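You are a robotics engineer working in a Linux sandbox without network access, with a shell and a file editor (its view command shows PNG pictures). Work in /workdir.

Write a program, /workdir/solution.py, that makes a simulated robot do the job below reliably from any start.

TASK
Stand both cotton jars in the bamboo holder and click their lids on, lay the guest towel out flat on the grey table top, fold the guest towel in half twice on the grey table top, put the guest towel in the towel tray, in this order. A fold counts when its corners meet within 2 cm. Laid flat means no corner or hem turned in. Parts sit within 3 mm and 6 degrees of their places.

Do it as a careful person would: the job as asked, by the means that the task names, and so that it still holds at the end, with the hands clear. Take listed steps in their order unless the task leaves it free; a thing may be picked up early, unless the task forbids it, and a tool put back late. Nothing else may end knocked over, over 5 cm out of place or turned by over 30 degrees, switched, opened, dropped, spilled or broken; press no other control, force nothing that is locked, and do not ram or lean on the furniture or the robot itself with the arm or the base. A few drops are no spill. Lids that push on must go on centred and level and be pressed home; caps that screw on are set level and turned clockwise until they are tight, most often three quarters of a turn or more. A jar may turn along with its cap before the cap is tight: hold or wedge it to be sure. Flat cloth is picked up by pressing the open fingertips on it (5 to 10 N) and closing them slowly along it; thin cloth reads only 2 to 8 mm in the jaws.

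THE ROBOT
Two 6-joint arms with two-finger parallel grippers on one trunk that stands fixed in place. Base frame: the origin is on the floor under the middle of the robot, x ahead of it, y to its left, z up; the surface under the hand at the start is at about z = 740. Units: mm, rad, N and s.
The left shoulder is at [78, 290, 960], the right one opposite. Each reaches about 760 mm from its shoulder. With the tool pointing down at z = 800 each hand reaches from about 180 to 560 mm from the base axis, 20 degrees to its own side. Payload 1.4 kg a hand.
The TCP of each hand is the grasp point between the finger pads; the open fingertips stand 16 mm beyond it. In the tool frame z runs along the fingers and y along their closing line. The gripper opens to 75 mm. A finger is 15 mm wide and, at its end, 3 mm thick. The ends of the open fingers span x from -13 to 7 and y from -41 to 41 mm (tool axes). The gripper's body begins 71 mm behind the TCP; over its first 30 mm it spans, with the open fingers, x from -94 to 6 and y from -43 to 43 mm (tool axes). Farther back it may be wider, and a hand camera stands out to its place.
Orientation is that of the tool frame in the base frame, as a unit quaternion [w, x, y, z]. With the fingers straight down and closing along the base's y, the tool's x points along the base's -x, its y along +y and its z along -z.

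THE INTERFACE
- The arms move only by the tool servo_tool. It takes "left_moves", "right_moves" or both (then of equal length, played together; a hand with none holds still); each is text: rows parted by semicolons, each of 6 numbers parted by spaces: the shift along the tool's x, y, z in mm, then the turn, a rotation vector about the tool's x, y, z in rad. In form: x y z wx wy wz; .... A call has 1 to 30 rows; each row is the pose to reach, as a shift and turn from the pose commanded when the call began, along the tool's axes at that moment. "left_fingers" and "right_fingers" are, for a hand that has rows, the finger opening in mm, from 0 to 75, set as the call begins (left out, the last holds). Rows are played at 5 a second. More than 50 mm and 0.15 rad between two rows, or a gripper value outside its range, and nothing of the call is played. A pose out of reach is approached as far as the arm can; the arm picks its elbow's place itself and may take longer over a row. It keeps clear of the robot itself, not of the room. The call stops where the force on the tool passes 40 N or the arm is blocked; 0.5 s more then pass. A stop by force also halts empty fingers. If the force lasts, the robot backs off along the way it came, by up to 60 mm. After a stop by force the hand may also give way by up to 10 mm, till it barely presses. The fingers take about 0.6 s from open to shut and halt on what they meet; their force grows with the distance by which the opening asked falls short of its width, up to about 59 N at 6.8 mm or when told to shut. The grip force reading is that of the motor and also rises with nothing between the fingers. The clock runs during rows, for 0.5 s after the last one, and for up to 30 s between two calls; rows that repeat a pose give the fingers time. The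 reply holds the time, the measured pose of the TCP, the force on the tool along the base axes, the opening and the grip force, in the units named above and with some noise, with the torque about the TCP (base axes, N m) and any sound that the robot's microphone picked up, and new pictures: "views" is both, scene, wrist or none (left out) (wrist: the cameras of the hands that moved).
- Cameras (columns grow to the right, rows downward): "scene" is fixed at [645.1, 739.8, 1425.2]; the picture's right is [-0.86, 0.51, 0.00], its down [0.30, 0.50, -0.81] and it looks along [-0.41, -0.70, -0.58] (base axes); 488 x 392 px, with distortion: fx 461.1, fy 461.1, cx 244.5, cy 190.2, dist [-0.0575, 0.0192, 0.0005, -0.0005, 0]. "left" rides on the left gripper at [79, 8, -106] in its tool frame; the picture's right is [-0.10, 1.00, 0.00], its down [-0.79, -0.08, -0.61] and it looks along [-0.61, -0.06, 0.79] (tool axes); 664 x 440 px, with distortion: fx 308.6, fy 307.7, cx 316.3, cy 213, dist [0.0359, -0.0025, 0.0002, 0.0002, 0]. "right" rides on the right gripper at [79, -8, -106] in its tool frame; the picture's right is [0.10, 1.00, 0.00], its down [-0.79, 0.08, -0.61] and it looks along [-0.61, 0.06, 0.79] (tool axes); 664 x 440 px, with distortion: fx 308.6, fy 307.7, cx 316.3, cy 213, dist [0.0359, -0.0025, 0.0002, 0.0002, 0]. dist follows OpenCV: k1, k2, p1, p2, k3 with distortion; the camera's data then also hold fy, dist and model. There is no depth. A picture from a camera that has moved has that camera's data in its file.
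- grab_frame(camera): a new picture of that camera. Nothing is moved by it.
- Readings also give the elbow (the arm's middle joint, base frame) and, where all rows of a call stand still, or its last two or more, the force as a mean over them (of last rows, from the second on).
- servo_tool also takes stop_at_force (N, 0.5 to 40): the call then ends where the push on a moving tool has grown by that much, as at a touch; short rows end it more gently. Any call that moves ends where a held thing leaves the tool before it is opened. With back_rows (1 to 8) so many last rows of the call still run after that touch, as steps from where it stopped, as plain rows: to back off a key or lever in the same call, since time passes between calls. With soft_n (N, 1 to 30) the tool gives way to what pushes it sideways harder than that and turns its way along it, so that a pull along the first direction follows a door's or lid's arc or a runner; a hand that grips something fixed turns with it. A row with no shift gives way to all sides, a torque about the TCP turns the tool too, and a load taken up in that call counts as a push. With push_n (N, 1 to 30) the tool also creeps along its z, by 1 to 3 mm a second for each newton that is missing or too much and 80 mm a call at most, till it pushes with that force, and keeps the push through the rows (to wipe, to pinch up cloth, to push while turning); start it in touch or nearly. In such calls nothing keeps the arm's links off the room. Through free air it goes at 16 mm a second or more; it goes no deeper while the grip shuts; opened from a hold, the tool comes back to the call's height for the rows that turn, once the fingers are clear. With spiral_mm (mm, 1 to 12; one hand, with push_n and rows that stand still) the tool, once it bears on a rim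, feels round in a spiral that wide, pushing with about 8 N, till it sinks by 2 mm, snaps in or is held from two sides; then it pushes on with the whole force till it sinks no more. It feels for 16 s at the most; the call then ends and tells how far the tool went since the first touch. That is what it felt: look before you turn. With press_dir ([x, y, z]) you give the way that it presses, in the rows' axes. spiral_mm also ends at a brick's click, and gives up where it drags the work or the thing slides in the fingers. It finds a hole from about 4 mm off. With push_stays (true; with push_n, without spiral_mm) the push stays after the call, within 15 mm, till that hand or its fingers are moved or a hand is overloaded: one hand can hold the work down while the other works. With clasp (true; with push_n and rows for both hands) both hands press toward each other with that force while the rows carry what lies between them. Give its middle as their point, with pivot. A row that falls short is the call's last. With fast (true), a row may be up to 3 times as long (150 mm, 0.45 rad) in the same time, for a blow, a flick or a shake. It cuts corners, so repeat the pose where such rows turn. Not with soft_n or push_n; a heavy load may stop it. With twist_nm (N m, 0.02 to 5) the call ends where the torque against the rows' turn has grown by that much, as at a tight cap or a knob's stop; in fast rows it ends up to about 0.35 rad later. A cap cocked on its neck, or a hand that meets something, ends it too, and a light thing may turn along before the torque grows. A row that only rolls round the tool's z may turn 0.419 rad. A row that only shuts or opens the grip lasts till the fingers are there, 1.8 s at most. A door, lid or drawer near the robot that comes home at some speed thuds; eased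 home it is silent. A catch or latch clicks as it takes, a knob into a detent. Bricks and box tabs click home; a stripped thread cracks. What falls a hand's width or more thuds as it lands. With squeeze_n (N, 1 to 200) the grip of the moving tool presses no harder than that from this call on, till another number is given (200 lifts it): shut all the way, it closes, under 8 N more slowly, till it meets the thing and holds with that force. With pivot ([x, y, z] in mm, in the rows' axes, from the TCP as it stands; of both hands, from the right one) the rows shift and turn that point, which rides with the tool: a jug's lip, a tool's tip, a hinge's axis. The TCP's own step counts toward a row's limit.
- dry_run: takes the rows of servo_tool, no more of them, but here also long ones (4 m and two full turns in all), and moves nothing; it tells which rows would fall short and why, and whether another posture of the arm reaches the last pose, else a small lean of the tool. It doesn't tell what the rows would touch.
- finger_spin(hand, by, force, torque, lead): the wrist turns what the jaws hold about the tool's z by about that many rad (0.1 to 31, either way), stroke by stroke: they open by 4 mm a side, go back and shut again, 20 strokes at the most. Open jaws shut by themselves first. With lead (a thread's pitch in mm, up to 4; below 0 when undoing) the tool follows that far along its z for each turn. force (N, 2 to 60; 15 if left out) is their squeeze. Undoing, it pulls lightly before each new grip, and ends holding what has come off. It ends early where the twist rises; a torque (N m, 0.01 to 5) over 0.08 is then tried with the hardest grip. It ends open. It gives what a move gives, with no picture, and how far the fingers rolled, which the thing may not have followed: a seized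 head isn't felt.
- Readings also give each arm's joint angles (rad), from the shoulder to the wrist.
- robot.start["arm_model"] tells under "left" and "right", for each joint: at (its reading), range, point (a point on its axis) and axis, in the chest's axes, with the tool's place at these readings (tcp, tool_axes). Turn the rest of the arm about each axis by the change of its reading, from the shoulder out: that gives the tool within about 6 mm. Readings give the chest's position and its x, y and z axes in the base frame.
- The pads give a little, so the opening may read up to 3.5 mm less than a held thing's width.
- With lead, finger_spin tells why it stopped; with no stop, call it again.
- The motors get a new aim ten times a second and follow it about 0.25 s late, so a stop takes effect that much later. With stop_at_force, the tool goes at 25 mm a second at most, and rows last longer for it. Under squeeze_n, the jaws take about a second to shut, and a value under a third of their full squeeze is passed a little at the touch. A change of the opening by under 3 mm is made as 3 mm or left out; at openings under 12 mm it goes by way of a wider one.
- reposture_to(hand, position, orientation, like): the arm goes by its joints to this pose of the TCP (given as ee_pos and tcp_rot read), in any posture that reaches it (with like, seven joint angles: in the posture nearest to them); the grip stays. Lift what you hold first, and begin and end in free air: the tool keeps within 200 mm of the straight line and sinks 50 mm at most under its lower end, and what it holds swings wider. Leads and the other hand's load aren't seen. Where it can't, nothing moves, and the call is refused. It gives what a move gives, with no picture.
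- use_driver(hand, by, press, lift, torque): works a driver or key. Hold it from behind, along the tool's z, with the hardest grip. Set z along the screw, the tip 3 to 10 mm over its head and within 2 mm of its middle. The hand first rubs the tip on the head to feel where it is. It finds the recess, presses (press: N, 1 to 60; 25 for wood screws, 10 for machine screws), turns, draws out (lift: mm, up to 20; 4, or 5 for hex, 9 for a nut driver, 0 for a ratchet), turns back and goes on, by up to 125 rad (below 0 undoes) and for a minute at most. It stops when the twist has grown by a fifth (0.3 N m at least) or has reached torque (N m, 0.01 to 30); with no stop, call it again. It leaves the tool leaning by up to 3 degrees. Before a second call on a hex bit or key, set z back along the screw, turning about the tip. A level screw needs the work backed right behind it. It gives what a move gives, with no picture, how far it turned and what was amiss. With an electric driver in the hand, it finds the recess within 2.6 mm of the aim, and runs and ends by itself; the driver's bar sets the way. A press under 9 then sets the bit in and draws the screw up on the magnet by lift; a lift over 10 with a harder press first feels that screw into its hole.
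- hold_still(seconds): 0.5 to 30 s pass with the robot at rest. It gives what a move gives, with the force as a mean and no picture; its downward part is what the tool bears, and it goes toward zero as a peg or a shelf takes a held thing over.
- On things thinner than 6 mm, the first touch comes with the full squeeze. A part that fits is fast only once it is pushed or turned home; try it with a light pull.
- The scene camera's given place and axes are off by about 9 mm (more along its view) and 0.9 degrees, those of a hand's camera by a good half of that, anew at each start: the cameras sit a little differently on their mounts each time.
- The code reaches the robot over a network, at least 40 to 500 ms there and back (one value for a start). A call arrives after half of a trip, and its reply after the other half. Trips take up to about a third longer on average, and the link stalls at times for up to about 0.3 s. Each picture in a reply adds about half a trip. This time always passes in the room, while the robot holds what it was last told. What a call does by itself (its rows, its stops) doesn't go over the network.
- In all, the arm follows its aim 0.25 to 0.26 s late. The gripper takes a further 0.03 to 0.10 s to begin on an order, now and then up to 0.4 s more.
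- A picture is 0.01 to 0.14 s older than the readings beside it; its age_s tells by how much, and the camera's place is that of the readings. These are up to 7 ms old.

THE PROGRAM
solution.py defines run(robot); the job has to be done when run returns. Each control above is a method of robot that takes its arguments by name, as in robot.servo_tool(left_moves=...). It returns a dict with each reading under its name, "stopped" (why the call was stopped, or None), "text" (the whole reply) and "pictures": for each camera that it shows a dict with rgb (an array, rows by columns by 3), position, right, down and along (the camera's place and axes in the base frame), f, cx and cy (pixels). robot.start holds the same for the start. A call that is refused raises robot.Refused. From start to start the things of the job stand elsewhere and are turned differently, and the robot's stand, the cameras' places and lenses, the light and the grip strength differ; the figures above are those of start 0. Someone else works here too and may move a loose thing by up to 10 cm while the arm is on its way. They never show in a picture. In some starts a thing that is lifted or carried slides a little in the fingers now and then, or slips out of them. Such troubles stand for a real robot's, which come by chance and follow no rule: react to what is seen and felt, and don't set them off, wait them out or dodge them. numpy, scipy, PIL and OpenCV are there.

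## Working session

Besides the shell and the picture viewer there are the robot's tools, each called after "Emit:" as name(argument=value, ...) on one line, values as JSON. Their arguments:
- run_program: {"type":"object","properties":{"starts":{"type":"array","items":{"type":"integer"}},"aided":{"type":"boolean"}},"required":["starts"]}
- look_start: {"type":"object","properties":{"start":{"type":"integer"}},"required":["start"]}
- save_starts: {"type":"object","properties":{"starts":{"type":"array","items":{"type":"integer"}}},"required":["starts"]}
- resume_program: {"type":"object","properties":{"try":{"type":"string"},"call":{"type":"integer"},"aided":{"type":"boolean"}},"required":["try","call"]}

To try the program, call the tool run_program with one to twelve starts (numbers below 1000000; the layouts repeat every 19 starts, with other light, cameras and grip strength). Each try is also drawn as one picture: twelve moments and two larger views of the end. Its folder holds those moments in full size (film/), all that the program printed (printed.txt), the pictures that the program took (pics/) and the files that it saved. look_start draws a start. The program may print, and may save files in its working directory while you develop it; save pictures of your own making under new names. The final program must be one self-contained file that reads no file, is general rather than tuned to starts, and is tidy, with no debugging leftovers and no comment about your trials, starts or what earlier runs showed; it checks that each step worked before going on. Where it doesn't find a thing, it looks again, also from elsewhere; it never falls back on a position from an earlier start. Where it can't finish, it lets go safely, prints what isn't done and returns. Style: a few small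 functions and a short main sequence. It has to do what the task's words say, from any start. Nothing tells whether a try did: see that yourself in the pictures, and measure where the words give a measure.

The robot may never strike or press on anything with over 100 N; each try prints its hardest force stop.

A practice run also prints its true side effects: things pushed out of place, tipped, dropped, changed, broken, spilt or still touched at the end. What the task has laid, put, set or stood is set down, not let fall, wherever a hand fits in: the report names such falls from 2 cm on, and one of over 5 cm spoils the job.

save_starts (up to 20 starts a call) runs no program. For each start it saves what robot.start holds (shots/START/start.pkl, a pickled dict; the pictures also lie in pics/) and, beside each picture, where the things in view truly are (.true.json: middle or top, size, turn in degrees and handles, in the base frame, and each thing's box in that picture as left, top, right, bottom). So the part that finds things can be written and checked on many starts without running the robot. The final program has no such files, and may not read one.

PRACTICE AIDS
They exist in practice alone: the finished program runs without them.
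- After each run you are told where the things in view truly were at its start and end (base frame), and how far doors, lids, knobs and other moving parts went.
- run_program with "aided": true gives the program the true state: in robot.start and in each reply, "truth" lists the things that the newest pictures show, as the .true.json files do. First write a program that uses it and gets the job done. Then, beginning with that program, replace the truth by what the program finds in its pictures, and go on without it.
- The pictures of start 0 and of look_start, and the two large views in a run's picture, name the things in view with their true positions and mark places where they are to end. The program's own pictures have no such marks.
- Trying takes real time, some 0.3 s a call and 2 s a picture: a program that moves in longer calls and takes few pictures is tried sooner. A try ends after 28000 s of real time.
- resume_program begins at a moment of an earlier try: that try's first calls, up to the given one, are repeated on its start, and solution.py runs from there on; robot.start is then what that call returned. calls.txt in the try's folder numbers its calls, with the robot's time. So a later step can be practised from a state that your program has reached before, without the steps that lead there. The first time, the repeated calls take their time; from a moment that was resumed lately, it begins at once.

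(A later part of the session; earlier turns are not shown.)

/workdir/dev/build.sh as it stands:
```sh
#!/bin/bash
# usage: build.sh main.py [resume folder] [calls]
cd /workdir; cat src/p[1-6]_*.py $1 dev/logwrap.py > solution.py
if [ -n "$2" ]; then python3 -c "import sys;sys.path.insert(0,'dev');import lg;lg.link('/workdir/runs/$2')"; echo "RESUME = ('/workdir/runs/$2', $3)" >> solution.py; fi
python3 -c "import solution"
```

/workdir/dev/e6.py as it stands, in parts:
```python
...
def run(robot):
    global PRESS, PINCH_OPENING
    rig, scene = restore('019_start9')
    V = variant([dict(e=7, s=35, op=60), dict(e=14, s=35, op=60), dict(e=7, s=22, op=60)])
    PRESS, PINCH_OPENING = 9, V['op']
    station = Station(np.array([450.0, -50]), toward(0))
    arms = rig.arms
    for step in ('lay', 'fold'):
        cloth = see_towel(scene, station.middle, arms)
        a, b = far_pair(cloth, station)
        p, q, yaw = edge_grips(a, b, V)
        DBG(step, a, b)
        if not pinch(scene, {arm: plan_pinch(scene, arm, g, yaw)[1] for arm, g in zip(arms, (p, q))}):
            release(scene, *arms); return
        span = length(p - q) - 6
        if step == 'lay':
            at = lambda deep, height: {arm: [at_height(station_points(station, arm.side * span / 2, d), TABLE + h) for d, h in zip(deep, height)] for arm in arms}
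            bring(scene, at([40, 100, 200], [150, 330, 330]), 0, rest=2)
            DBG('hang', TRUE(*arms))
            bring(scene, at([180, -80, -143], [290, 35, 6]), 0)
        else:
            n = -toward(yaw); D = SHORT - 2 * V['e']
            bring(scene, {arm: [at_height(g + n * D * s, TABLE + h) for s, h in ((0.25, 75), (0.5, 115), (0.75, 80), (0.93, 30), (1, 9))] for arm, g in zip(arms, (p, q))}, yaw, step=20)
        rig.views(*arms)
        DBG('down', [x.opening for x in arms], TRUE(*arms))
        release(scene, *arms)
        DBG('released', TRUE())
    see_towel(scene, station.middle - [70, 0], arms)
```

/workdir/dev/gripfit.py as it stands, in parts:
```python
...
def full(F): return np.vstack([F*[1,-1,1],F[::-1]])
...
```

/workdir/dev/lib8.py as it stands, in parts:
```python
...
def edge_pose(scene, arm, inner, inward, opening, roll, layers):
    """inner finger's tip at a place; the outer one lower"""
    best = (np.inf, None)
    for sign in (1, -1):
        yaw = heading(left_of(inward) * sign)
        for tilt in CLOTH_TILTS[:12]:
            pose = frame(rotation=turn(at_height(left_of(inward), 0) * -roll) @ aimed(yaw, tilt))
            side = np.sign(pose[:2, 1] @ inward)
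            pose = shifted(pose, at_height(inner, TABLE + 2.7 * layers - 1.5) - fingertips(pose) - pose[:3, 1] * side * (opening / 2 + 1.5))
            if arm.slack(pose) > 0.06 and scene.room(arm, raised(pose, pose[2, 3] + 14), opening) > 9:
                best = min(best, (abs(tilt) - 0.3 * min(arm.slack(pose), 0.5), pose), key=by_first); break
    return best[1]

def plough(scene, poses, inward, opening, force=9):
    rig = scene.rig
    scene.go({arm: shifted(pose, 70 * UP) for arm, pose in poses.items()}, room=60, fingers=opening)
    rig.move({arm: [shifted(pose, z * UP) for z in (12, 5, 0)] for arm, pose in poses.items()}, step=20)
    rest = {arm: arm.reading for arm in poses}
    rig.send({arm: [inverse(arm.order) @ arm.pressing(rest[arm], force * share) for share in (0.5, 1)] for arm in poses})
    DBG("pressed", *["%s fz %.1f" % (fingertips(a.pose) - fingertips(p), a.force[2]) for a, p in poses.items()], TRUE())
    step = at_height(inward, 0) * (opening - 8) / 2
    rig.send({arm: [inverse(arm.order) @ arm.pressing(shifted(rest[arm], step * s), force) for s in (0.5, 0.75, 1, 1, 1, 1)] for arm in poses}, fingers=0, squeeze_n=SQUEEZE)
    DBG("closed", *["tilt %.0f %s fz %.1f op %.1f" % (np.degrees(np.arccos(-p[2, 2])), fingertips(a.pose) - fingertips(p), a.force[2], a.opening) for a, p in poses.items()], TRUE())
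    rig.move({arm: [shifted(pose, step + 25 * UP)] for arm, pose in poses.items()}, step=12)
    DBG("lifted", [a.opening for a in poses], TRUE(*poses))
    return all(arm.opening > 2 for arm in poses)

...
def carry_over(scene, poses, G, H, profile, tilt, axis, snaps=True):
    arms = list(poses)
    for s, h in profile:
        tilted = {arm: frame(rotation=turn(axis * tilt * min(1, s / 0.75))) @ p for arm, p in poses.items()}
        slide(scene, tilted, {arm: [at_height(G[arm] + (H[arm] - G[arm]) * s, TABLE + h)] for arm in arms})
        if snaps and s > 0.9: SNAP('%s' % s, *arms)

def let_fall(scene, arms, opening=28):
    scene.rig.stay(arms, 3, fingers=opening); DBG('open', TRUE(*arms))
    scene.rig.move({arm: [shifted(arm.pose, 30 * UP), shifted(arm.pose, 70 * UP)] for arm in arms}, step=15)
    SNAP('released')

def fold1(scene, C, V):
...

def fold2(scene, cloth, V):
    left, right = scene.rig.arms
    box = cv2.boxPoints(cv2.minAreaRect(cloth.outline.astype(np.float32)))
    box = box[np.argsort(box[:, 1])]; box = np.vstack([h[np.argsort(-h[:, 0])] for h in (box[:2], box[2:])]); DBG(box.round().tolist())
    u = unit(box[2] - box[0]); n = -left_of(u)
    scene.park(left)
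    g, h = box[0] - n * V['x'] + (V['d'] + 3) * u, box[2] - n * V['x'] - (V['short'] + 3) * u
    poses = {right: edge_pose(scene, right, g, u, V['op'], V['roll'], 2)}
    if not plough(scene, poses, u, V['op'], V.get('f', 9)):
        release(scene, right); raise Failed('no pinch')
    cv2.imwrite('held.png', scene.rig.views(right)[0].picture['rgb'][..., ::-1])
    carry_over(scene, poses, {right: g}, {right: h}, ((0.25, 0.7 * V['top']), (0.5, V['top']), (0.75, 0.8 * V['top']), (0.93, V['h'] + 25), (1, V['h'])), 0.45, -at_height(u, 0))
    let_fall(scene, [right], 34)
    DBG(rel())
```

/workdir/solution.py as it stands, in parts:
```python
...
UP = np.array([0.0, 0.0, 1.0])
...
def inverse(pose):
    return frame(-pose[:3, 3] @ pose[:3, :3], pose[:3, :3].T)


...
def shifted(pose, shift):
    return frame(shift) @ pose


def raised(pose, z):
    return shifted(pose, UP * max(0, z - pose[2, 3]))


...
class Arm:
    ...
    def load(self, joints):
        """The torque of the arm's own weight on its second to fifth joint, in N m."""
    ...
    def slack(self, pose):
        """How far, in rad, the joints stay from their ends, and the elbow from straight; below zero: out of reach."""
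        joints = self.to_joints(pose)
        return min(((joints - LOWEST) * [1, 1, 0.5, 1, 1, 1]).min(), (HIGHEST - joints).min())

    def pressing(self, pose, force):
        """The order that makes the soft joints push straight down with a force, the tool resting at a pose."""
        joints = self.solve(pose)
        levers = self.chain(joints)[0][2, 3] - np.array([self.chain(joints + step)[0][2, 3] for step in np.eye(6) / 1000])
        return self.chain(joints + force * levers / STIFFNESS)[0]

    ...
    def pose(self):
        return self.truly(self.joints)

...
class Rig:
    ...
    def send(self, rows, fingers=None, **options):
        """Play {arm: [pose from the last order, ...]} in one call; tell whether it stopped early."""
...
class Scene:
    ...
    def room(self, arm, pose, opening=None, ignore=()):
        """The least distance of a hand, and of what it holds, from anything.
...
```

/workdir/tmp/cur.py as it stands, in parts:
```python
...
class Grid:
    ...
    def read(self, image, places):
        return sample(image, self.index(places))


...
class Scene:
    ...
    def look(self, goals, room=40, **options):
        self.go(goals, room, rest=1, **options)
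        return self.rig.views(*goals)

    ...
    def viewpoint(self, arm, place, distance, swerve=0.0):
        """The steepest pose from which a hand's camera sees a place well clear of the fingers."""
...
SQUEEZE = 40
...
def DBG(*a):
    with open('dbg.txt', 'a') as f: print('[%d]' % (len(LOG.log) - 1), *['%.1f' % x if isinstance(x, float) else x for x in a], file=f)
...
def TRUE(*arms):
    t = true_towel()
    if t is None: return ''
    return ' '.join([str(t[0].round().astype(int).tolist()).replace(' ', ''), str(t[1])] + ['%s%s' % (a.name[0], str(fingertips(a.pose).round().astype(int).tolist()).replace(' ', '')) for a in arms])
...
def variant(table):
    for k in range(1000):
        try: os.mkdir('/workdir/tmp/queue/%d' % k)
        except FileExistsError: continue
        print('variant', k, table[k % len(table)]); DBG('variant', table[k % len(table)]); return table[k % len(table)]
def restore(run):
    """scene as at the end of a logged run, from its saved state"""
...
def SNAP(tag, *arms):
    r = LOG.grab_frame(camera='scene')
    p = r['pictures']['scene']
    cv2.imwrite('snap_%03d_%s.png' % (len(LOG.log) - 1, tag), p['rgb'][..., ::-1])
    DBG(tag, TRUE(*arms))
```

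View /workdir/tmp/v.png

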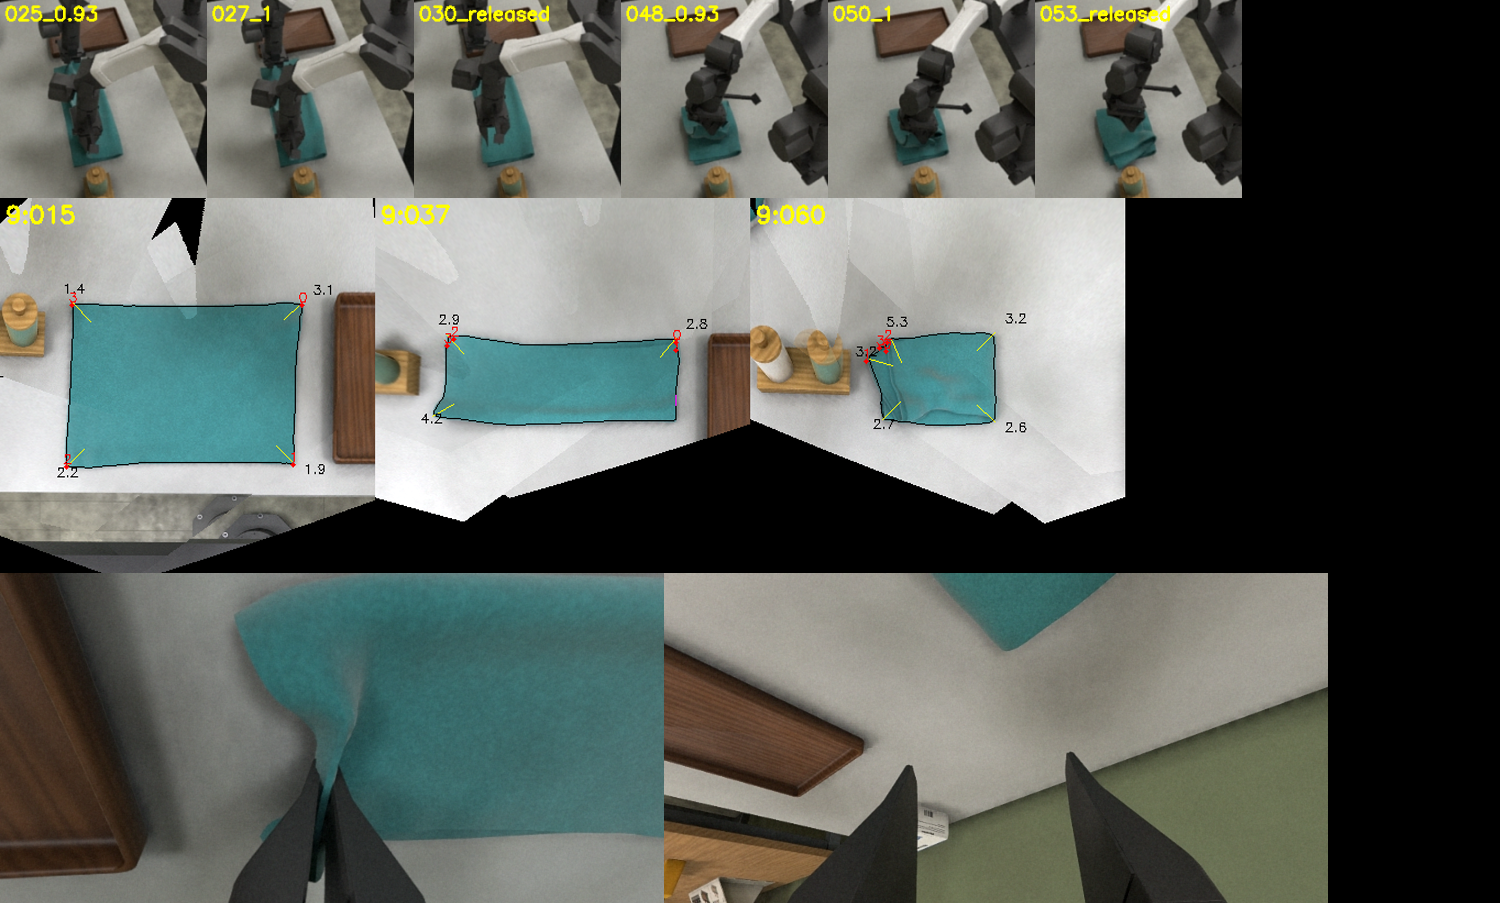

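```bash
cd /workdir; python3 - <<'EOF'
s=open('dev/lib8.py').read()
s=s.replace("def fold2(scene, cloth, V):\n    left, right = scene.rig.arms\n","def fold2(scene, cloth, V):\n    global SQUEEZE\n    left, right = scene.rig.arms; SQUEEZE = V.get('sq', 40)\n")
s=s.replace("box = cv2.boxPoints(cv2.minAreaRect(cloth.outline.astype(np.float32)))\n    box = box[np","box = V['box'] if 'box' in V else cv2.boxPoints(cv2.minAreaRect(cloth.outline.astype(np.float32)))\n    box = box[np")
s=s.replace("if snaps and s > 0.9: SNAP('%s' % s, *arms)","if snaps and s in (0.5, 1): DBG(s, [a.opening for a in arms], TRUE(*arms))")
s=s.replace("    SNAP('released')\n","    DBG('released', TRUE())\n")
open('dev/lib8.py','w').write(s)
EOF
cat dev/lib8.py > dev/e14.py; cat >> dev/e14.py <<'EOF'

def run(robot):
    rig, scene = restore('028_start9')
    arms = rig.arms; left, right = arms
    V = variant([dict(x=45, d=60, op=75, roll=0.15, short=55, h=30, top=120, sq=12),
                 dict(x=20, d=42, op=58, roll=0.2, short=40, h=30, top=120, sq=12),
                 dict(x=45, d=28, op=44, roll=0.28, short=28, h=30, top=120, sq=12)])
    V['box'] = np.array([[578., -260], [430, -260], [578, 160], [430, 160]])
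    fold2(scene, None, V)
    cv2.imwrite('end.png', scene.look({right: scene.viewpoint(right, np.array([520, 100, 750.]), 260)}, fingers=75)[0].picture['rgb'][..., ::-1])
EOF
cat > dev/pair.sh <<'EOF'
#!/bin/bash
cd /workdir; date; for r in "$@"; do cat runs/$r/dbg.txt runs/$r/err.txt 2>/dev/null; done; python3 - "$@" <<'PY'
import cv2,numpy as np,glob,sys
rd=lambda f:cv2.imread(f) if glob.glob(f) else np.zeros((440,664,3),np.uint8)
cv2.imwrite('/workdir/tmp/v.png',np.hstack([np.vstack([rd('/workdir/runs/%s/held.png'%r)[40:320,120:520],rd('/workdir/runs/%s/end.png'%r)[0:300,120:520]]) for r in sys.argv[1:]]))
PY
EOF
chmod +x dev/pair.sh; rm -rf tmp/queue; mkdir tmp/queue; dev/build.sh dev/e14.py
```

```text
(no output)
```

Emit:
resume_program(try="028_start9", call=227, aided=true)

```text
start 9: the program ran to its end; ended at 507 s after 0 calls; force stops 0; side effects: none; picture: runs/029_start9/film.png
truly, at the start (base frame, mm): bamboo holder middle [525.0, 292.0, 750.0], turned -91.0 degrees; cotton bud jar middle [339.0, 170.0, 775.0], turned 154.0 degrees; cotton pad jar middle [630.0, 260.0, 775.0], turned 59.0 degrees; bamboo lid middle [412.0, 359.0, 754.0], turned -68.0 degrees; bamboo lid middle [436.0, 237.0, 754.0], turned -45.0 degrees; guest towel middle [453.0, -78.0, 759.0], its own corners [[406.0, -113.0, 743.0], [519.0, -169.0, 743.0], [523.0, 89.0, 743.0], [333.0, -101.0, 762.0]], 35% lying open; grey table top top [588.0, -50.0, 740.0], turned -90.0 degrees; tray top [438.0, -425.0, 746.0], turned -90.0 degrees
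truly, at the end (base frame, mm): bamboo holder middle [524.0, 292.0, 750.0], turned -92.0 degrees; cotton bud jar middle [524.0, 334.0, 783.0], turned -177.0 degrees; cotton pad jar middle [521.0, 249.0, 783.0], turned 55.0 degrees; bamboo lid middle [521.0, 249.0, 826.0], turned -84.0 degrees; bamboo lid middle [524.0, 334.0, 826.0], turned -32.0 degrees; guest towel middle [508.0, -49.0, 747.0], its own corners [[584.0, -254.0, 747.0], [570.0, -254.0, 761.0], [587.0, 150.0, 753.0], [576.0, 162.0, 745.0]], 51% lying open; grey table top top [588.0, -50.0, 740.0], turned -90.0 degrees; towel tray middle [438.0, -425.0, 752.0], turned -90.0 degrees
variant 0 {'x': 45, 'd': 60, 'op': 75, 'roll': 0.15, 'short': 55, 'h': 30, 'top': 120, 'sq': 12}
ValueError('matmul: Input operand 1 does not have enough dimensions (has 0, gufunc core with signatu ['fold2', 'plough', 'shifted']
calls 1 clock 507.0 real 0
```

Emit:
resume_program(try="028_start9", call=227, aided=true)

```text
start 9: the program ran to its end; ended at 507 s after 0 calls; force stops 0; side effects: none; picture: runs/030_start9/film.png
truly, at the start (base frame, mm): bamboo holder middle [525.0, 292.0, 750.0], turned -91.0 degrees; cotton bud jar middle [339.0, 170.0, 775.0], turned 154.0 degrees; cotton pad jar middle [630.0, 260.0, 775.0], turned 59.0 degrees; bamboo lid middle [412.0, 359.0, 754.0], turned -68.0 degrees; bamboo lid middle [436.0, 237.0, 754.0], turned -45.0 degrees; guest towel middle [453.0, -78.0, 759.0], its own corners [[406.0, -113.0, 743.0], [519.0, -169.0, 743.0], [523.0, 89.0, 743.0], [333.0, -101.0, 762.0]], 35% lying open; grey table top top [588.0, -50.0, 740.0], turned -90.0 degrees; tray top [438.0, -425.0, 746.0], turned -90.0 degrees
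truly, at the end (base frame, mm): bamboo holder middle [524.0, 292.0, 750.0], turned -92.0 degrees; cotton bud jar middle [524.0, 334.0, 783.0], turned -177.0 degrees; cotton pad jar middle [521.0, 249.0, 783.0], turned 55.0 degrees; bamboo lid middle [521.0, 249.0, 826.0], turned -84.0 degrees; bamboo lid middle [524.0, 334.0, 826.0], turned -32.0 degrees; guest towel middle [508.0, -49.0, 747.0], its own corners [[584.0, -254.0, 747.0], [570.0, -254.0, 761.0], [587.0, 150.0, 753.0], [576.0, 162.0, 745.0]], 51% lying open; grey table top top [588.0, -50.0, 740.0], turned -90.0 degrees; towel tray middle [438.0, -425.0, 752.0], turned -90.0 degrees
variant 1 {'x': 20, 'd': 42, 'op': 58, 'roll': 0.2, 'short': 40, 'h': 30, 'top': 120, 'sq': 12}
ValueError('matmul: Input operand 1 does not have enough dimensions (has 0, gufunc core with signatu ['fold2', 'plough', 'shifted']
calls 1 clock 507.0 real 0
```

Emit:
resume_program(try="028_start9", call=227, aided=true)

```text
start 9: the program ran to its end; ended at 507 s after 0 calls; force stops 0; side effects: none; picture: runs/031_start9/film.png
truly, at the start (base frame, mm): bamboo holder middle [525.0, 292.0, 750.0], turned -91.0 degrees; cotton bud jar middle [339.0, 170.0, 775.0], turned 154.0 degrees; cotton pad jar middle [630.0, 260.0, 775.0], turned 59.0 degrees; bamboo lid middle [412.0, 359.0, 754.0], turned -68.0 degrees; bamboo lid middle [436.0, 237.0, 754.0], turned -45.0 degrees; guest towel middle [453.0, -78.0, 759.0], its own corners [[406.0, -113.0, 743.0], [519.0, -169.0, 743.0], [523.0, 89.0, 743.0], [333.0, -101.0, 762.0]], 35% lying open; grey table top top [588.0, -50.0, 740.0], turned -90.0 degrees; tray top [438.0, -425.0, 746.0], turned -90.0 degrees
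truly, at the end (base frame, mm): bamboo holder middle [524.0, 292.0, 750.0], turned -92.0 degrees; cotton bud jar middle [524.0, 334.0, 783.0], turned -177.0 degrees; cotton pad jar middle [521.0, 249.0, 783.0], turned 55.0 degrees; bamboo lid middle [521.0, 249.0, 826.0], turned -84.0 degrees; bamboo lid middle [524.0, 334.0, 826.0], turned -32.0 degrees; guest towel middle [508.0, -49.0, 747.0], its own corners [[584.0, -254.0, 747.0], [570.0, -254.0, 761.0], [587.0, 150.0, 753.0], [576.0, 162.0, 745.0]], 51% lying open; grey table top top [588.0, -50.0, 740.0], turned -90.0 degrees; towel tray middle [438.0, -425.0, 752.0], turned -90.0 degrees
variant 2 {'x': 45, 'd': 28, 'op': 44, 'roll': 0.28, 'short': 28, 'h': 30, 'top': 120, 'sq': 12}
ValueError('matmul: Input operand 1 does not have enough dimensions (has 0, gufunc core with signatu ['fold2', 'plough', 'shifted']
calls 1 clock 507.0 real 0
```

```bash
cd /workdir; dev/pair.sh 029_start9 030_start9 031_start9
```

```text
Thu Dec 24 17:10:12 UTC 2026
[0] variant {'x': 45, 'd': 60, 'op': 75, 'roll': 0.15, 'short': 55, 'h': 30, 'top': 120, 'sq': 12}
[0] [[578.0, -260.0], [430.0, -260.0], [578.0, 160.0], [430.0, 160.0]]
Traceback (most recent call last):
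  File "solution.py", line 1656, in run
    try: _run(LOG)
         ~~~~^^^^^
  File "solution.py", line 1616, in run
    fold2(scene, None, V)
    ~~~~~^^^^^^^^^^^^^^^^
  File "solution.py", line 1602, in fold2
    if not plough(scene, poses, u, V['op'], V.get('f', 9)):
           ~~~~~~^^^^^^^^^^^^^^^^^^^^^^^^^^^^^^^^^^^^^^^^^
  File "solution.py", line 1554, in plough
    scene.go({arm: shifted(pose, 70 * UP) for arm, pose in poses.items()}, room=60, fingers=opening)
                   ~~~~~~~^^^^^^^^^^^^^^^
  File "solution.py", line 73, in shifted
    return frame(shift) @ pose
           ~~~~~~~~~~~~~^~~~~~
ValueError: matmul: Input operand 1 does not have enough dimensions (has 0, gufunc core with signature (n?,k),(k,m?)->(n?,m?) requires 1)
[0] variant {'x': 20, 'd': 42, 'op': 58, 'roll': 0.2, 'short': 40, 'h': 30, 'top': 120, 'sq': 12}
[0] [[578.0, -260.0], [430.0, -260.0], [578.0, 160.0], [430.0, 160.0]]
Traceback (most recent call last):
  File "solution.py", line 1656, in run
    try: _run(LOG)
         ~~~~^^^^^
  File "solution.py", line 1616, in run
    fold2(scene, None, V)
    ~~~~~^^^^^^^^^^^^^^^^
  File "solution.py", line 1602, in fold2
    if not plough(scene, poses, u, V['op'], V.get('f', 9)):
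           ~~~~~~^^^^^^^^^^^^^^^^^^^^^^^^^^^^^^^^^^^^^^^^^
  File "solution.py", line 1554, in plough
    scene.go({arm: shifted(pose, 70 * UP) for arm, pose in poses.items()}, room=60, fingers=opening)
                   ~~~~~~~^^^^^^^^^^^^^^^
  File "solution.py", line 73, in shifted
    return frame(shift) @ pose
           ~~~~~~~~~~~~~^~~~~~
ValueError: matmul: Input operand 1 does not have enough dimensions (has 0, gufunc core with signature (n?,k),(k,m?)->(n?,m?) requires 1)
[0] variant {'x': 45, 'd': 28, 'op': 44, 'roll': 0.28, 'short': 28, 'h': 30, 'top': 120, 'sq': 12}
[0] [[578.0, -260.0], [430.0, -260.0], [578.0, 160.0], [430.0, 160.0]]
Traceback (most recent call last):
  File "solution.py", line 1656, in run
    try: _run(LOG)
         ~~~~^^^^^
  File "solution.py", line 1616, in run
    fold2(scene, None, V)
    ~~~~~^^^^^^^^^^^^^^^^
  File "solution.py", line 1602, in fold2
    if not plough(scene, poses, u, V['op'], V.get('f', 9)):
           ~~~~~~^^^^^^^^^^^^^^^^^^^^^^^^^^^^^^^^^^^^^^^^^
  File "solution.py", line 1554, in plough
    scene.go({arm: shifted(pose, 70 * UP) for arm, pose in poses.items()}, room=60, fingers=opening)
                   ~~~~~~~^^^^^^^^^^^^^^^
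  File "solution.py", line 73, in shifted
    return frame(shift) @ pose
           ~~~~~~~~~~~~~^~~~~~
ValueError: matmul: Input operand 1 does not have enough dimensions (has 0, gufunc core with signature (n?,k),(k,m?)->(n?,m?) requires 1)
```

View /workdir/tmp/v.png

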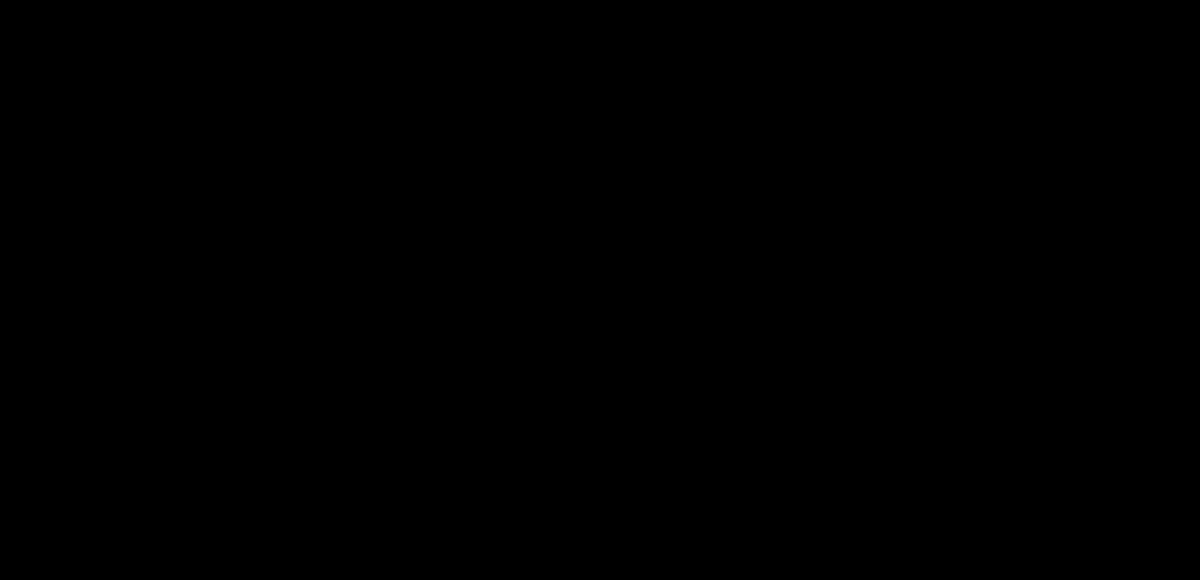

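```bash
cd /workdir; python3 - <<'EOF'
s=open('dev/lib8.py').read()
s=s.replace("""            if arm.slack(pose) > 0.06 and scene.room(arm, raised(pose, pose[2, 3] + 14), opening) > 9:""","""            pose = shifted(pose, UP * max(0, np.sin(roll) * (opening + 3) - 2.7 * layers))
            if arm.slack(pose) > 0.06 and scene.room(arm, raised(pose, pose[2, 3] + 14), opening) > 9:""")
s=s.replace("""    rig.send({arm: [inverse(arm.order) @ arm.pressing(shifted(rest[arm], step * s), force)""","""    sink = {arm: UP * -abs(p[2, 1]) * (opening - 20) / 2 for arm, p in poses.items()}
    rig.send({arm: [inverse(arm.order) @ arm.pressing(shifted(rest[arm], (step + sink[arm]) * s), force)""")
open('dev/lib8.py','w').write(s)
EOF
cat > dev/mock.py <<'EOF'
"""python3 dev/mock.py RUN CALL_INDEX_IN_LOG [n]: run solution.py on an ideal robot that starts from a logged reply"""
import sys,os,pickle,copy,shutil,numpy as np
sys.path.insert(0,'/workdir');from scipy.spatial.transform import Rotation as Ro
L=pickle.load(open('/workdir/runs/%s/log.pkl'%sys.argv[1],'rb'));r0=L[int(sys.argv[2])][2]
pic=next(p for _,_,r in L[::-1] for c,p in (r.get('pictures') or {}).items() if c!='scene')
class Mock:
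    Refused=ValueError
    def __init__(s): s.start=dict(r0,pictures={});s.r=copy.deepcopy(s.start);s.r['stopped']=None
    def servo_tool(s,**k):
        r=copy.deepcopy(s.r);r['pictures']={}
        for h in('left','right'):
            if h+'_moves' in k:
                rows=np.array([[float(v) for v in x.split()] for x in k[h+'_moves'].split(';')]);assert len(rows)<=30
                d=np.diff(np.vstack([np.zeros(6),rows]),axis=0);assert np.linalg.norm(d[:,:3],axis=1).max()<=50*(3 if k.get('fast') else 1),d
                q=r[h+'_tcp_rot'];R=Ro.from_quat([*q[1:],q[0]])
                r[h+'_ee_pos']=(np.array(r[h+'_ee_pos'])+R.apply(rows[-1,:3])).tolist();q=(R*Ro.from_rotvec(rows[-1,3:])).as_quat();r[h+'_tcp_rot']=[q[3],*q[:3]]
                if h+'_fingers' in k:r[h+'_opening']=max(4.5,k[h+'_fingers'])
                if k.get('views'):r['pictures'][h]=dict(pic,rgb=np.full((440,664,3),150,np.uint8))
        s.r=dict(r,pictures={});return r
    def grab_frame(s,camera):return dict(s.r,pictures={camera:dict(pic,rgb=np.zeros((392,488,3),np.uint8))})
import solution
for i in range(int(sys.argv[3]) if len(sys.argv)>3 else 1):
    shutil.rmtree('/workdir/tmp/mock',ignore_errors=True);os.mkdir('/workdir/tmp/mock');os.chdir('/workdir/tmp/mock');solution.run(Mock())
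shutil.rmtree('/workdir/tmp/queue');os.mkdir('/workdir/tmp/queue')
EOF
cat dev/lib8.py > tmp/x.py; sed -n '/^def run/,$p' dev/e14.py | sed '1i\\' >> tmp/x.py; mv tmp/x.py dev/e14.py; rm -rf tmp/queue; mkdir tmp/queue; dev/build.sh dev/e14.py; python3 dev/mock.py 028_start9 37 3
```

```text
variant 0 {'x': 45, 'd': 60, 'op': 75, 'roll': 0.15, 'short': 55, 'h': 30, 'top': 120, 'sq': 12}
calls 16 clock 507.0 real 1
variant 1 {'x': 20, 'd': 42, 'op': 58, 'roll': 0.2, 'short': 40, 'h': 30, 'top': 120, 'sq': 12}
calls 16 clock 507.0 real 1
variant 2 {'x': 45, 'd': 28, 'op': 44, 'roll': 0.28, 'short': 28, 'h': 30, 'top': 120, 'sq': 12}
calls 16 clock 507.0 real 1
```

Emit:
resume_program(try="028_start9", call=227, aided=true)

```text
start 9: the program ran to its end; ended at 535 s after 15 calls; force stops 0; side effects: none; picture: runs/032_start9/film.png
truly, at the start (base frame, mm): bamboo holder middle [525.0, 292.0, 750.0], turned -91.0 degrees; cotton bud jar middle [339.0, 170.0, 775.0], turned 154.0 degrees; cotton pad jar middle [630.0, 260.0, 775.0], turned 59.0 degrees; bamboo lid middle [412.0, 359.0, 754.0], turned -68.0 degrees; bamboo lid middle [436.0, 237.0, 754.0], turned -45.0 degrees; guest towel middle [453.0, -78.0, 759.0], its own corners [[406.0, -113.0, 743.0], [519.0, -169.0, 743.0], [523.0, 89.0, 743.0], [333.0, -101.0, 762.0]], 35% lying open; grey table top top [588.0, -50.0, 740.0], turned -90.0 degrees; tray top [438.0, -425.0, 746.0], turned -90.0 degrees
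truly, at the end (base frame, mm): bamboo holder middle [524.0, 292.0, 750.0], turned -92.0 degrees; cotton bud jar middle [524.0, 334.0, 783.0], turned -177.0 degrees; cotton pad jar middle [521.0, 249.0, 783.0], turned 55.0 degrees; bamboo lid middle [521.0, 249.0, 826.0], turned -84.0 degrees; bamboo lid middle [524.0, 334.0, 826.0], turned -32.0 degrees; guest towel middle [518.0, 54.0, 753.0], its own corners [[589.0, 139.0, 768.0], [558.0, 167.0, 761.0], [583.0, 159.0, 750.0], [571.0, 171.0, 745.0]], 29% lying open; grey table top top [588.0, -50.0, 740.0], turned -90.0 degrees
variant 0 {'x': 45, 'd': 60, 'op': 75, 'roll': 0.15, 'short': 55, 'h': 30, 'top': 120, 'sq': 12}
calls 16 clock 534.4 real 74
```

Emit:
resume_program(try="028_start9", call=227, aided=true)

```text
start 9: the program ran to its end; ended at 535 s after 15 calls; force stops 0; side effects: none; picture: runs/033_start9/film.png
truly, at the start (base frame, mm): bamboo holder middle [525.0, 292.0, 750.0], turned -91.0 degrees; cotton bud jar middle [339.0, 170.0, 775.0], turned 154.0 degrees; cotton pad jar middle [630.0, 260.0, 775.0], turned 59.0 degrees; bamboo lid middle [412.0, 359.0, 754.0], turned -68.0 degrees; bamboo lid middle [436.0, 237.0, 754.0], turned -45.0 degrees; guest towel middle [453.0, -78.0, 759.0], its own corners [[406.0, -113.0, 743.0], [519.0, -169.0, 743.0], [523.0, 89.0, 743.0], [333.0, -101.0, 762.0]], 35% lying open; grey table top top [588.0, -50.0, 740.0], turned -90.0 degrees; tray top [438.0, -425.0, 746.0], turned -90.0 degrees
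truly, at the end (base frame, mm): bamboo holder middle [524.0, 292.0, 750.0], turned -92.0 degrees; cotton bud jar middle [524.0, 334.0, 783.0], turned -177.0 degrees; cotton pad jar middle [521.0, 249.0, 783.0], turned 55.0 degrees; bamboo lid middle [521.0, 249.0, 826.0], turned -84.0 degrees; bamboo lid middle [524.0, 334.0, 826.0], turned -32.0 degrees; guest towel middle [523.0, 51.0, 754.0], its own corners [[596.0, 136.0, 766.0], [562.0, 145.0, 783.0], [582.0, 162.0, 751.0], [570.0, 173.0, 745.0]], 28% lying open; grey table top top [588.0, -50.0, 740.0], turned -90.0 degrees
variant 1 {'x': 20, 'd': 42, 'op': 58, 'roll': 0.2, 'short': 40, 'h': 30, 'top': 120, 'sq': 12}
calls 16 clock 535.1 real 49
```

Emit:
resume_program(try="028_start9", call=227, aided=true)

```text
start 9: the program ran to its end; ended at 536 s after 15 calls; force stops 0; side effects: none; picture: runs/034_start9/film.png
truly, at the start (base frame, mm): bamboo holder middle [525.0, 292.0, 750.0], turned -91.0 degrees; cotton bud jar middle [339.0, 170.0, 775.0], turned 154.0 degrees; cotton pad jar middle [630.0, 260.0, 775.0], turned 59.0 degrees; bamboo lid middle [412.0, 359.0, 754.0], turned -68.0 degrees; bamboo lid middle [436.0, 237.0, 754.0], turned -45.0 degrees; guest towel middle [453.0, -78.0, 759.0], its own corners [[406.0, -113.0, 743.0], [519.0, -169.0, 743.0], [523.0, 89.0, 743.0], [333.0, -101.0, 762.0]], 35% lying open; grey table top top [588.0, -50.0, 740.0], turned -90.0 degrees; tray top [438.0, -425.0, 746.0], turned -90.0 degrees
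truly, at the end (base frame, mm): bamboo holder middle [524.0, 292.0, 750.0], turned -92.0 degrees; cotton bud jar middle [524.0, 334.0, 783.0], turned -177.0 degrees; cotton pad jar middle [521.0, 249.0, 783.0], turned 55.0 degrees; bamboo lid middle [521.0, 249.0, 826.0], turned -84.0 degrees; bamboo lid middle [524.0, 334.0, 826.0], turned -32.0 degrees; guest towel middle [513.0, 47.0, 752.0], its own corners [[586.0, 127.0, 755.0], [562.0, 158.0, 750.0], [585.0, 144.0, 749.0], [574.0, 156.0, 745.0]], 29% lying open; grey table top top [588.0, -50.0, 740.0], turned -90.0 degrees
variant 2 {'x': 45, 'd': 28, 'op': 44, 'roll': 0.28, 'short': 28, 'h': 30, 'top': 120, 'sq': 12}
calls 16 clock 535.4 real 56
```

```bash
cd /workdir; dev/pair.sh 032_start9 033_start9 034_start9 | grep -v "430.0"
```

```text
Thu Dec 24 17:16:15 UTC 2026
[0] variant {'x': 45, 'd': 60, 'op': 75, 'roll': 0.15, 'short': 55, 'h': 30, 'top': 120, 'sq': 12}
[3] pressed [ 3.1 -1.9  0.9] fz 11.7 [[578,-256,747],[564,-256,761],[583,148,753],[572,160,745]] 0.51
[4] closed tilt 10 [ 1.6 21.2 -2.9] fz 14.1 op 43.5 [[575,-246,749],[561,-239,764],[582,147,753],[572,159,745]] 0.5
[5] lifted [11.3] [[571,-217,766],[559,-208,784],[582,147,753],[572,159,745]] 0.47 r[533,-200,765]
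[8] 0.5 [8.4] [[570,-60,869],[555,-52,883],[582,147,753],[572,159,745]] 0.31 r[533,-46,856]
[11] 1 [8.4] [[573,89,789],[556,96,801],[578,158,753],[567,169,745]] 0.28 r[535,104,770]
[12] open [[582,93,784],[571,94,789],[578,157,753],[567,169,745]] 0.29 r[534,103,765]
[13] released [[584,138,768],[554,165,761],[579,157,750],[567,169,745]] 0.29
[13] REL [[17,-31,28],[-13,-4,21],[12,-12,10],[0,0,5]]
[0] variant {'x': 20, 'd': 42, 'op': 58, 'roll': 0.2, 'short': 40, 'h': 30, 'top': 120, 'sq': 12}
[3] pressed [0.4 0.  0.9] fz 11.7 [[578,-256,747],[564,-256,760],[583,148,753],[572,160,745]] 0.51
[4] closed tilt 17 [ 0.5 16.3 -3.4] fz 14.2 op 25.2 [[577,-243,749],[556,-239,767],[583,145,753],[573,157,745]] 0.5
[5] lifted [4.6] [[565,-223,772],[545,-226,785],[583,145,753],[573,157,745]] 0.49 r[555,-219,763]
[8] 0.5 [5.2] [[566,-52,871],[543,-55,877],[583,145,753],[573,157,745]] 0.33 r[557,-48,858]
[11] 1 [5.2] [[569,114,787],[544,111,789],[578,160,754],[566,171,745]] 0.28 r[560,119,772]
[12] open [[571,102,787],[562,105,792],[578,160,753],[566,171,745]] 0.28 r[560,119,770]
[13] released [[592,134,766],[558,143,783],[578,160,751],[566,171,745]] 0.28
[13] REL [[26,-37,26],[-8,-28,43],[12,-11,11],[0,0,5]]
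[0] variant {'x': 45, 'd': 28, 'op': 44, 'roll': 0.28, 'short': 28, 'h': 30, 'top': 120, 'sq': 12}
[3] pressed [ 3.6 -0.7  1.2] fz 10.1 [[578,-256,747],[564,-256,761],[583,148,753],[572,160,745]] 0.51
[4] closed tilt 16 [ 2.6 11.5 -2.7] fz 10.4 op 16.5 [[575,-260,746],[561,-249,764],[583,143,753],[572,155,745]] 0.51
[5] lifted [4.1] [[574,-242,764],[564,-239,785],[583,143,753],[572,155,745]] 0.5 r[534,-232,766]
[8] 0.5 [4.9] [[576,-55,863],[560,-57,883],[583,143,753],[572,155,745]] 0.34 r[532,-51,855]
[11] 1 [4.9] [[564,117,784],[546,111,798],[579,147,754],[568,159,745]] 0.27 r[521,118,766]
[12] open [[547,103,800],[551,131,792],[580,141,753],[569,153,745]] 0.27 r[521,119,766]
[13] released [[582,125,755],[558,156,750],[581,142,749],[570,154,745]] 0.29
[13] REL [[12,-29,15],[-12,2,10],[11,-12,9],[0,0,5]]
```

View /workdir/tmp/v.png

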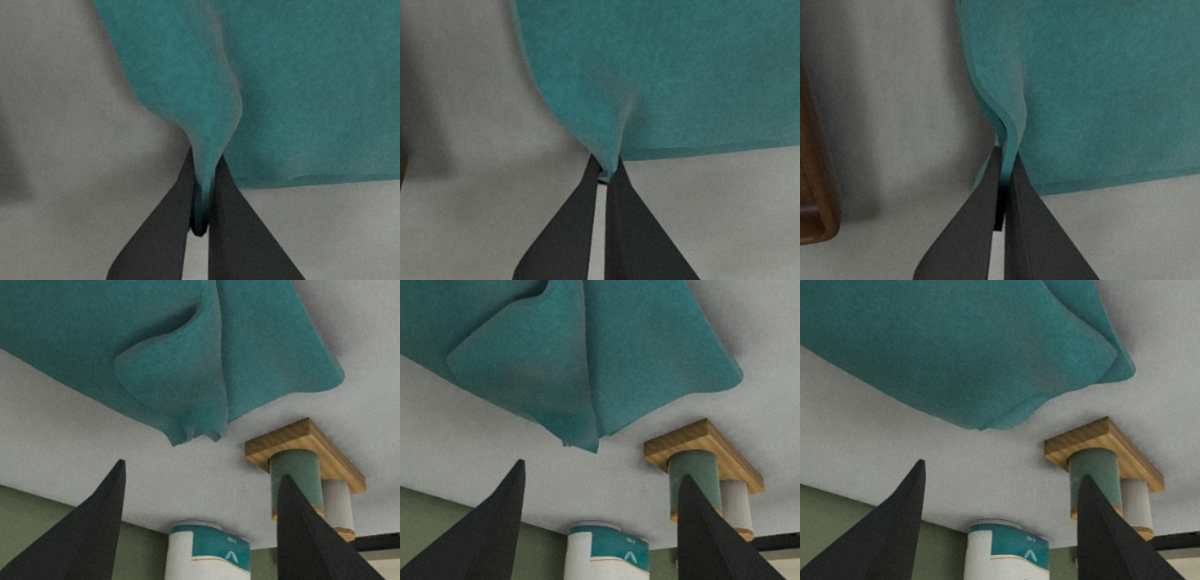

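```bash
cd /workdir; ls; ls src dev; wc -l src/*.py dev/lib8.py dev/logwrap.py; cat dev/build.sh
```

```text
dev
pics
runs
shots
solution.py
src
start0
tmp
dev:
base.py
both.sh
build.sh
cal0.py
calls.py
cam.py
collect.py
e1.py
e10.py
e11.py
e12.py
e13.py
e14.py
e2.py
e3.py
e4.py
e5.py
e6.py
e7.py
e8.py
e9.py
edge.py
errfit.py
fitdims.py
fitset.py
gripfit.py
kin0.py
lg.py
lib8.py
logwrap.py
mkstate.py
mock.py
montage.py
pair.sh
replay.py
showlog.py
snaps.py
stack.py
three.sh
tops.py
truepose.py
truepose2.py
tsurvey.py
x1.py
x2.py
x3.py
x4.py
x5.py

src:
p1_geometry.py
p2_motion.py
p3_vision.py
p4_scene.py
p5_jars.py
p6_towel.py
  247 src/p1_geometry.py
   87 src/p2_motion.py
  300 src/p3_vision.py
  308 src/p4_scene.py
  342 src/p5_jars.py
  223 src/p6_towel.py
  102 dev/lib8.py
  103 dev/logwrap.py
 1712 total
#!/bin/bash
# usage: build.sh main.py [resume folder] [calls]
cd /workdir; cat src/p[1-6]_*.py $1 dev/logwrap.py > solution.py
if [ -n "$2" ]; then python3 -c "import sys;sys.path.insert(0,'dev');import lg;lg.link('/workdir/runs/$2')"; echo "RESUME = ('/workdir/runs/$2', $3)" >> solution.py; fi
python3 -c "import solution"
```

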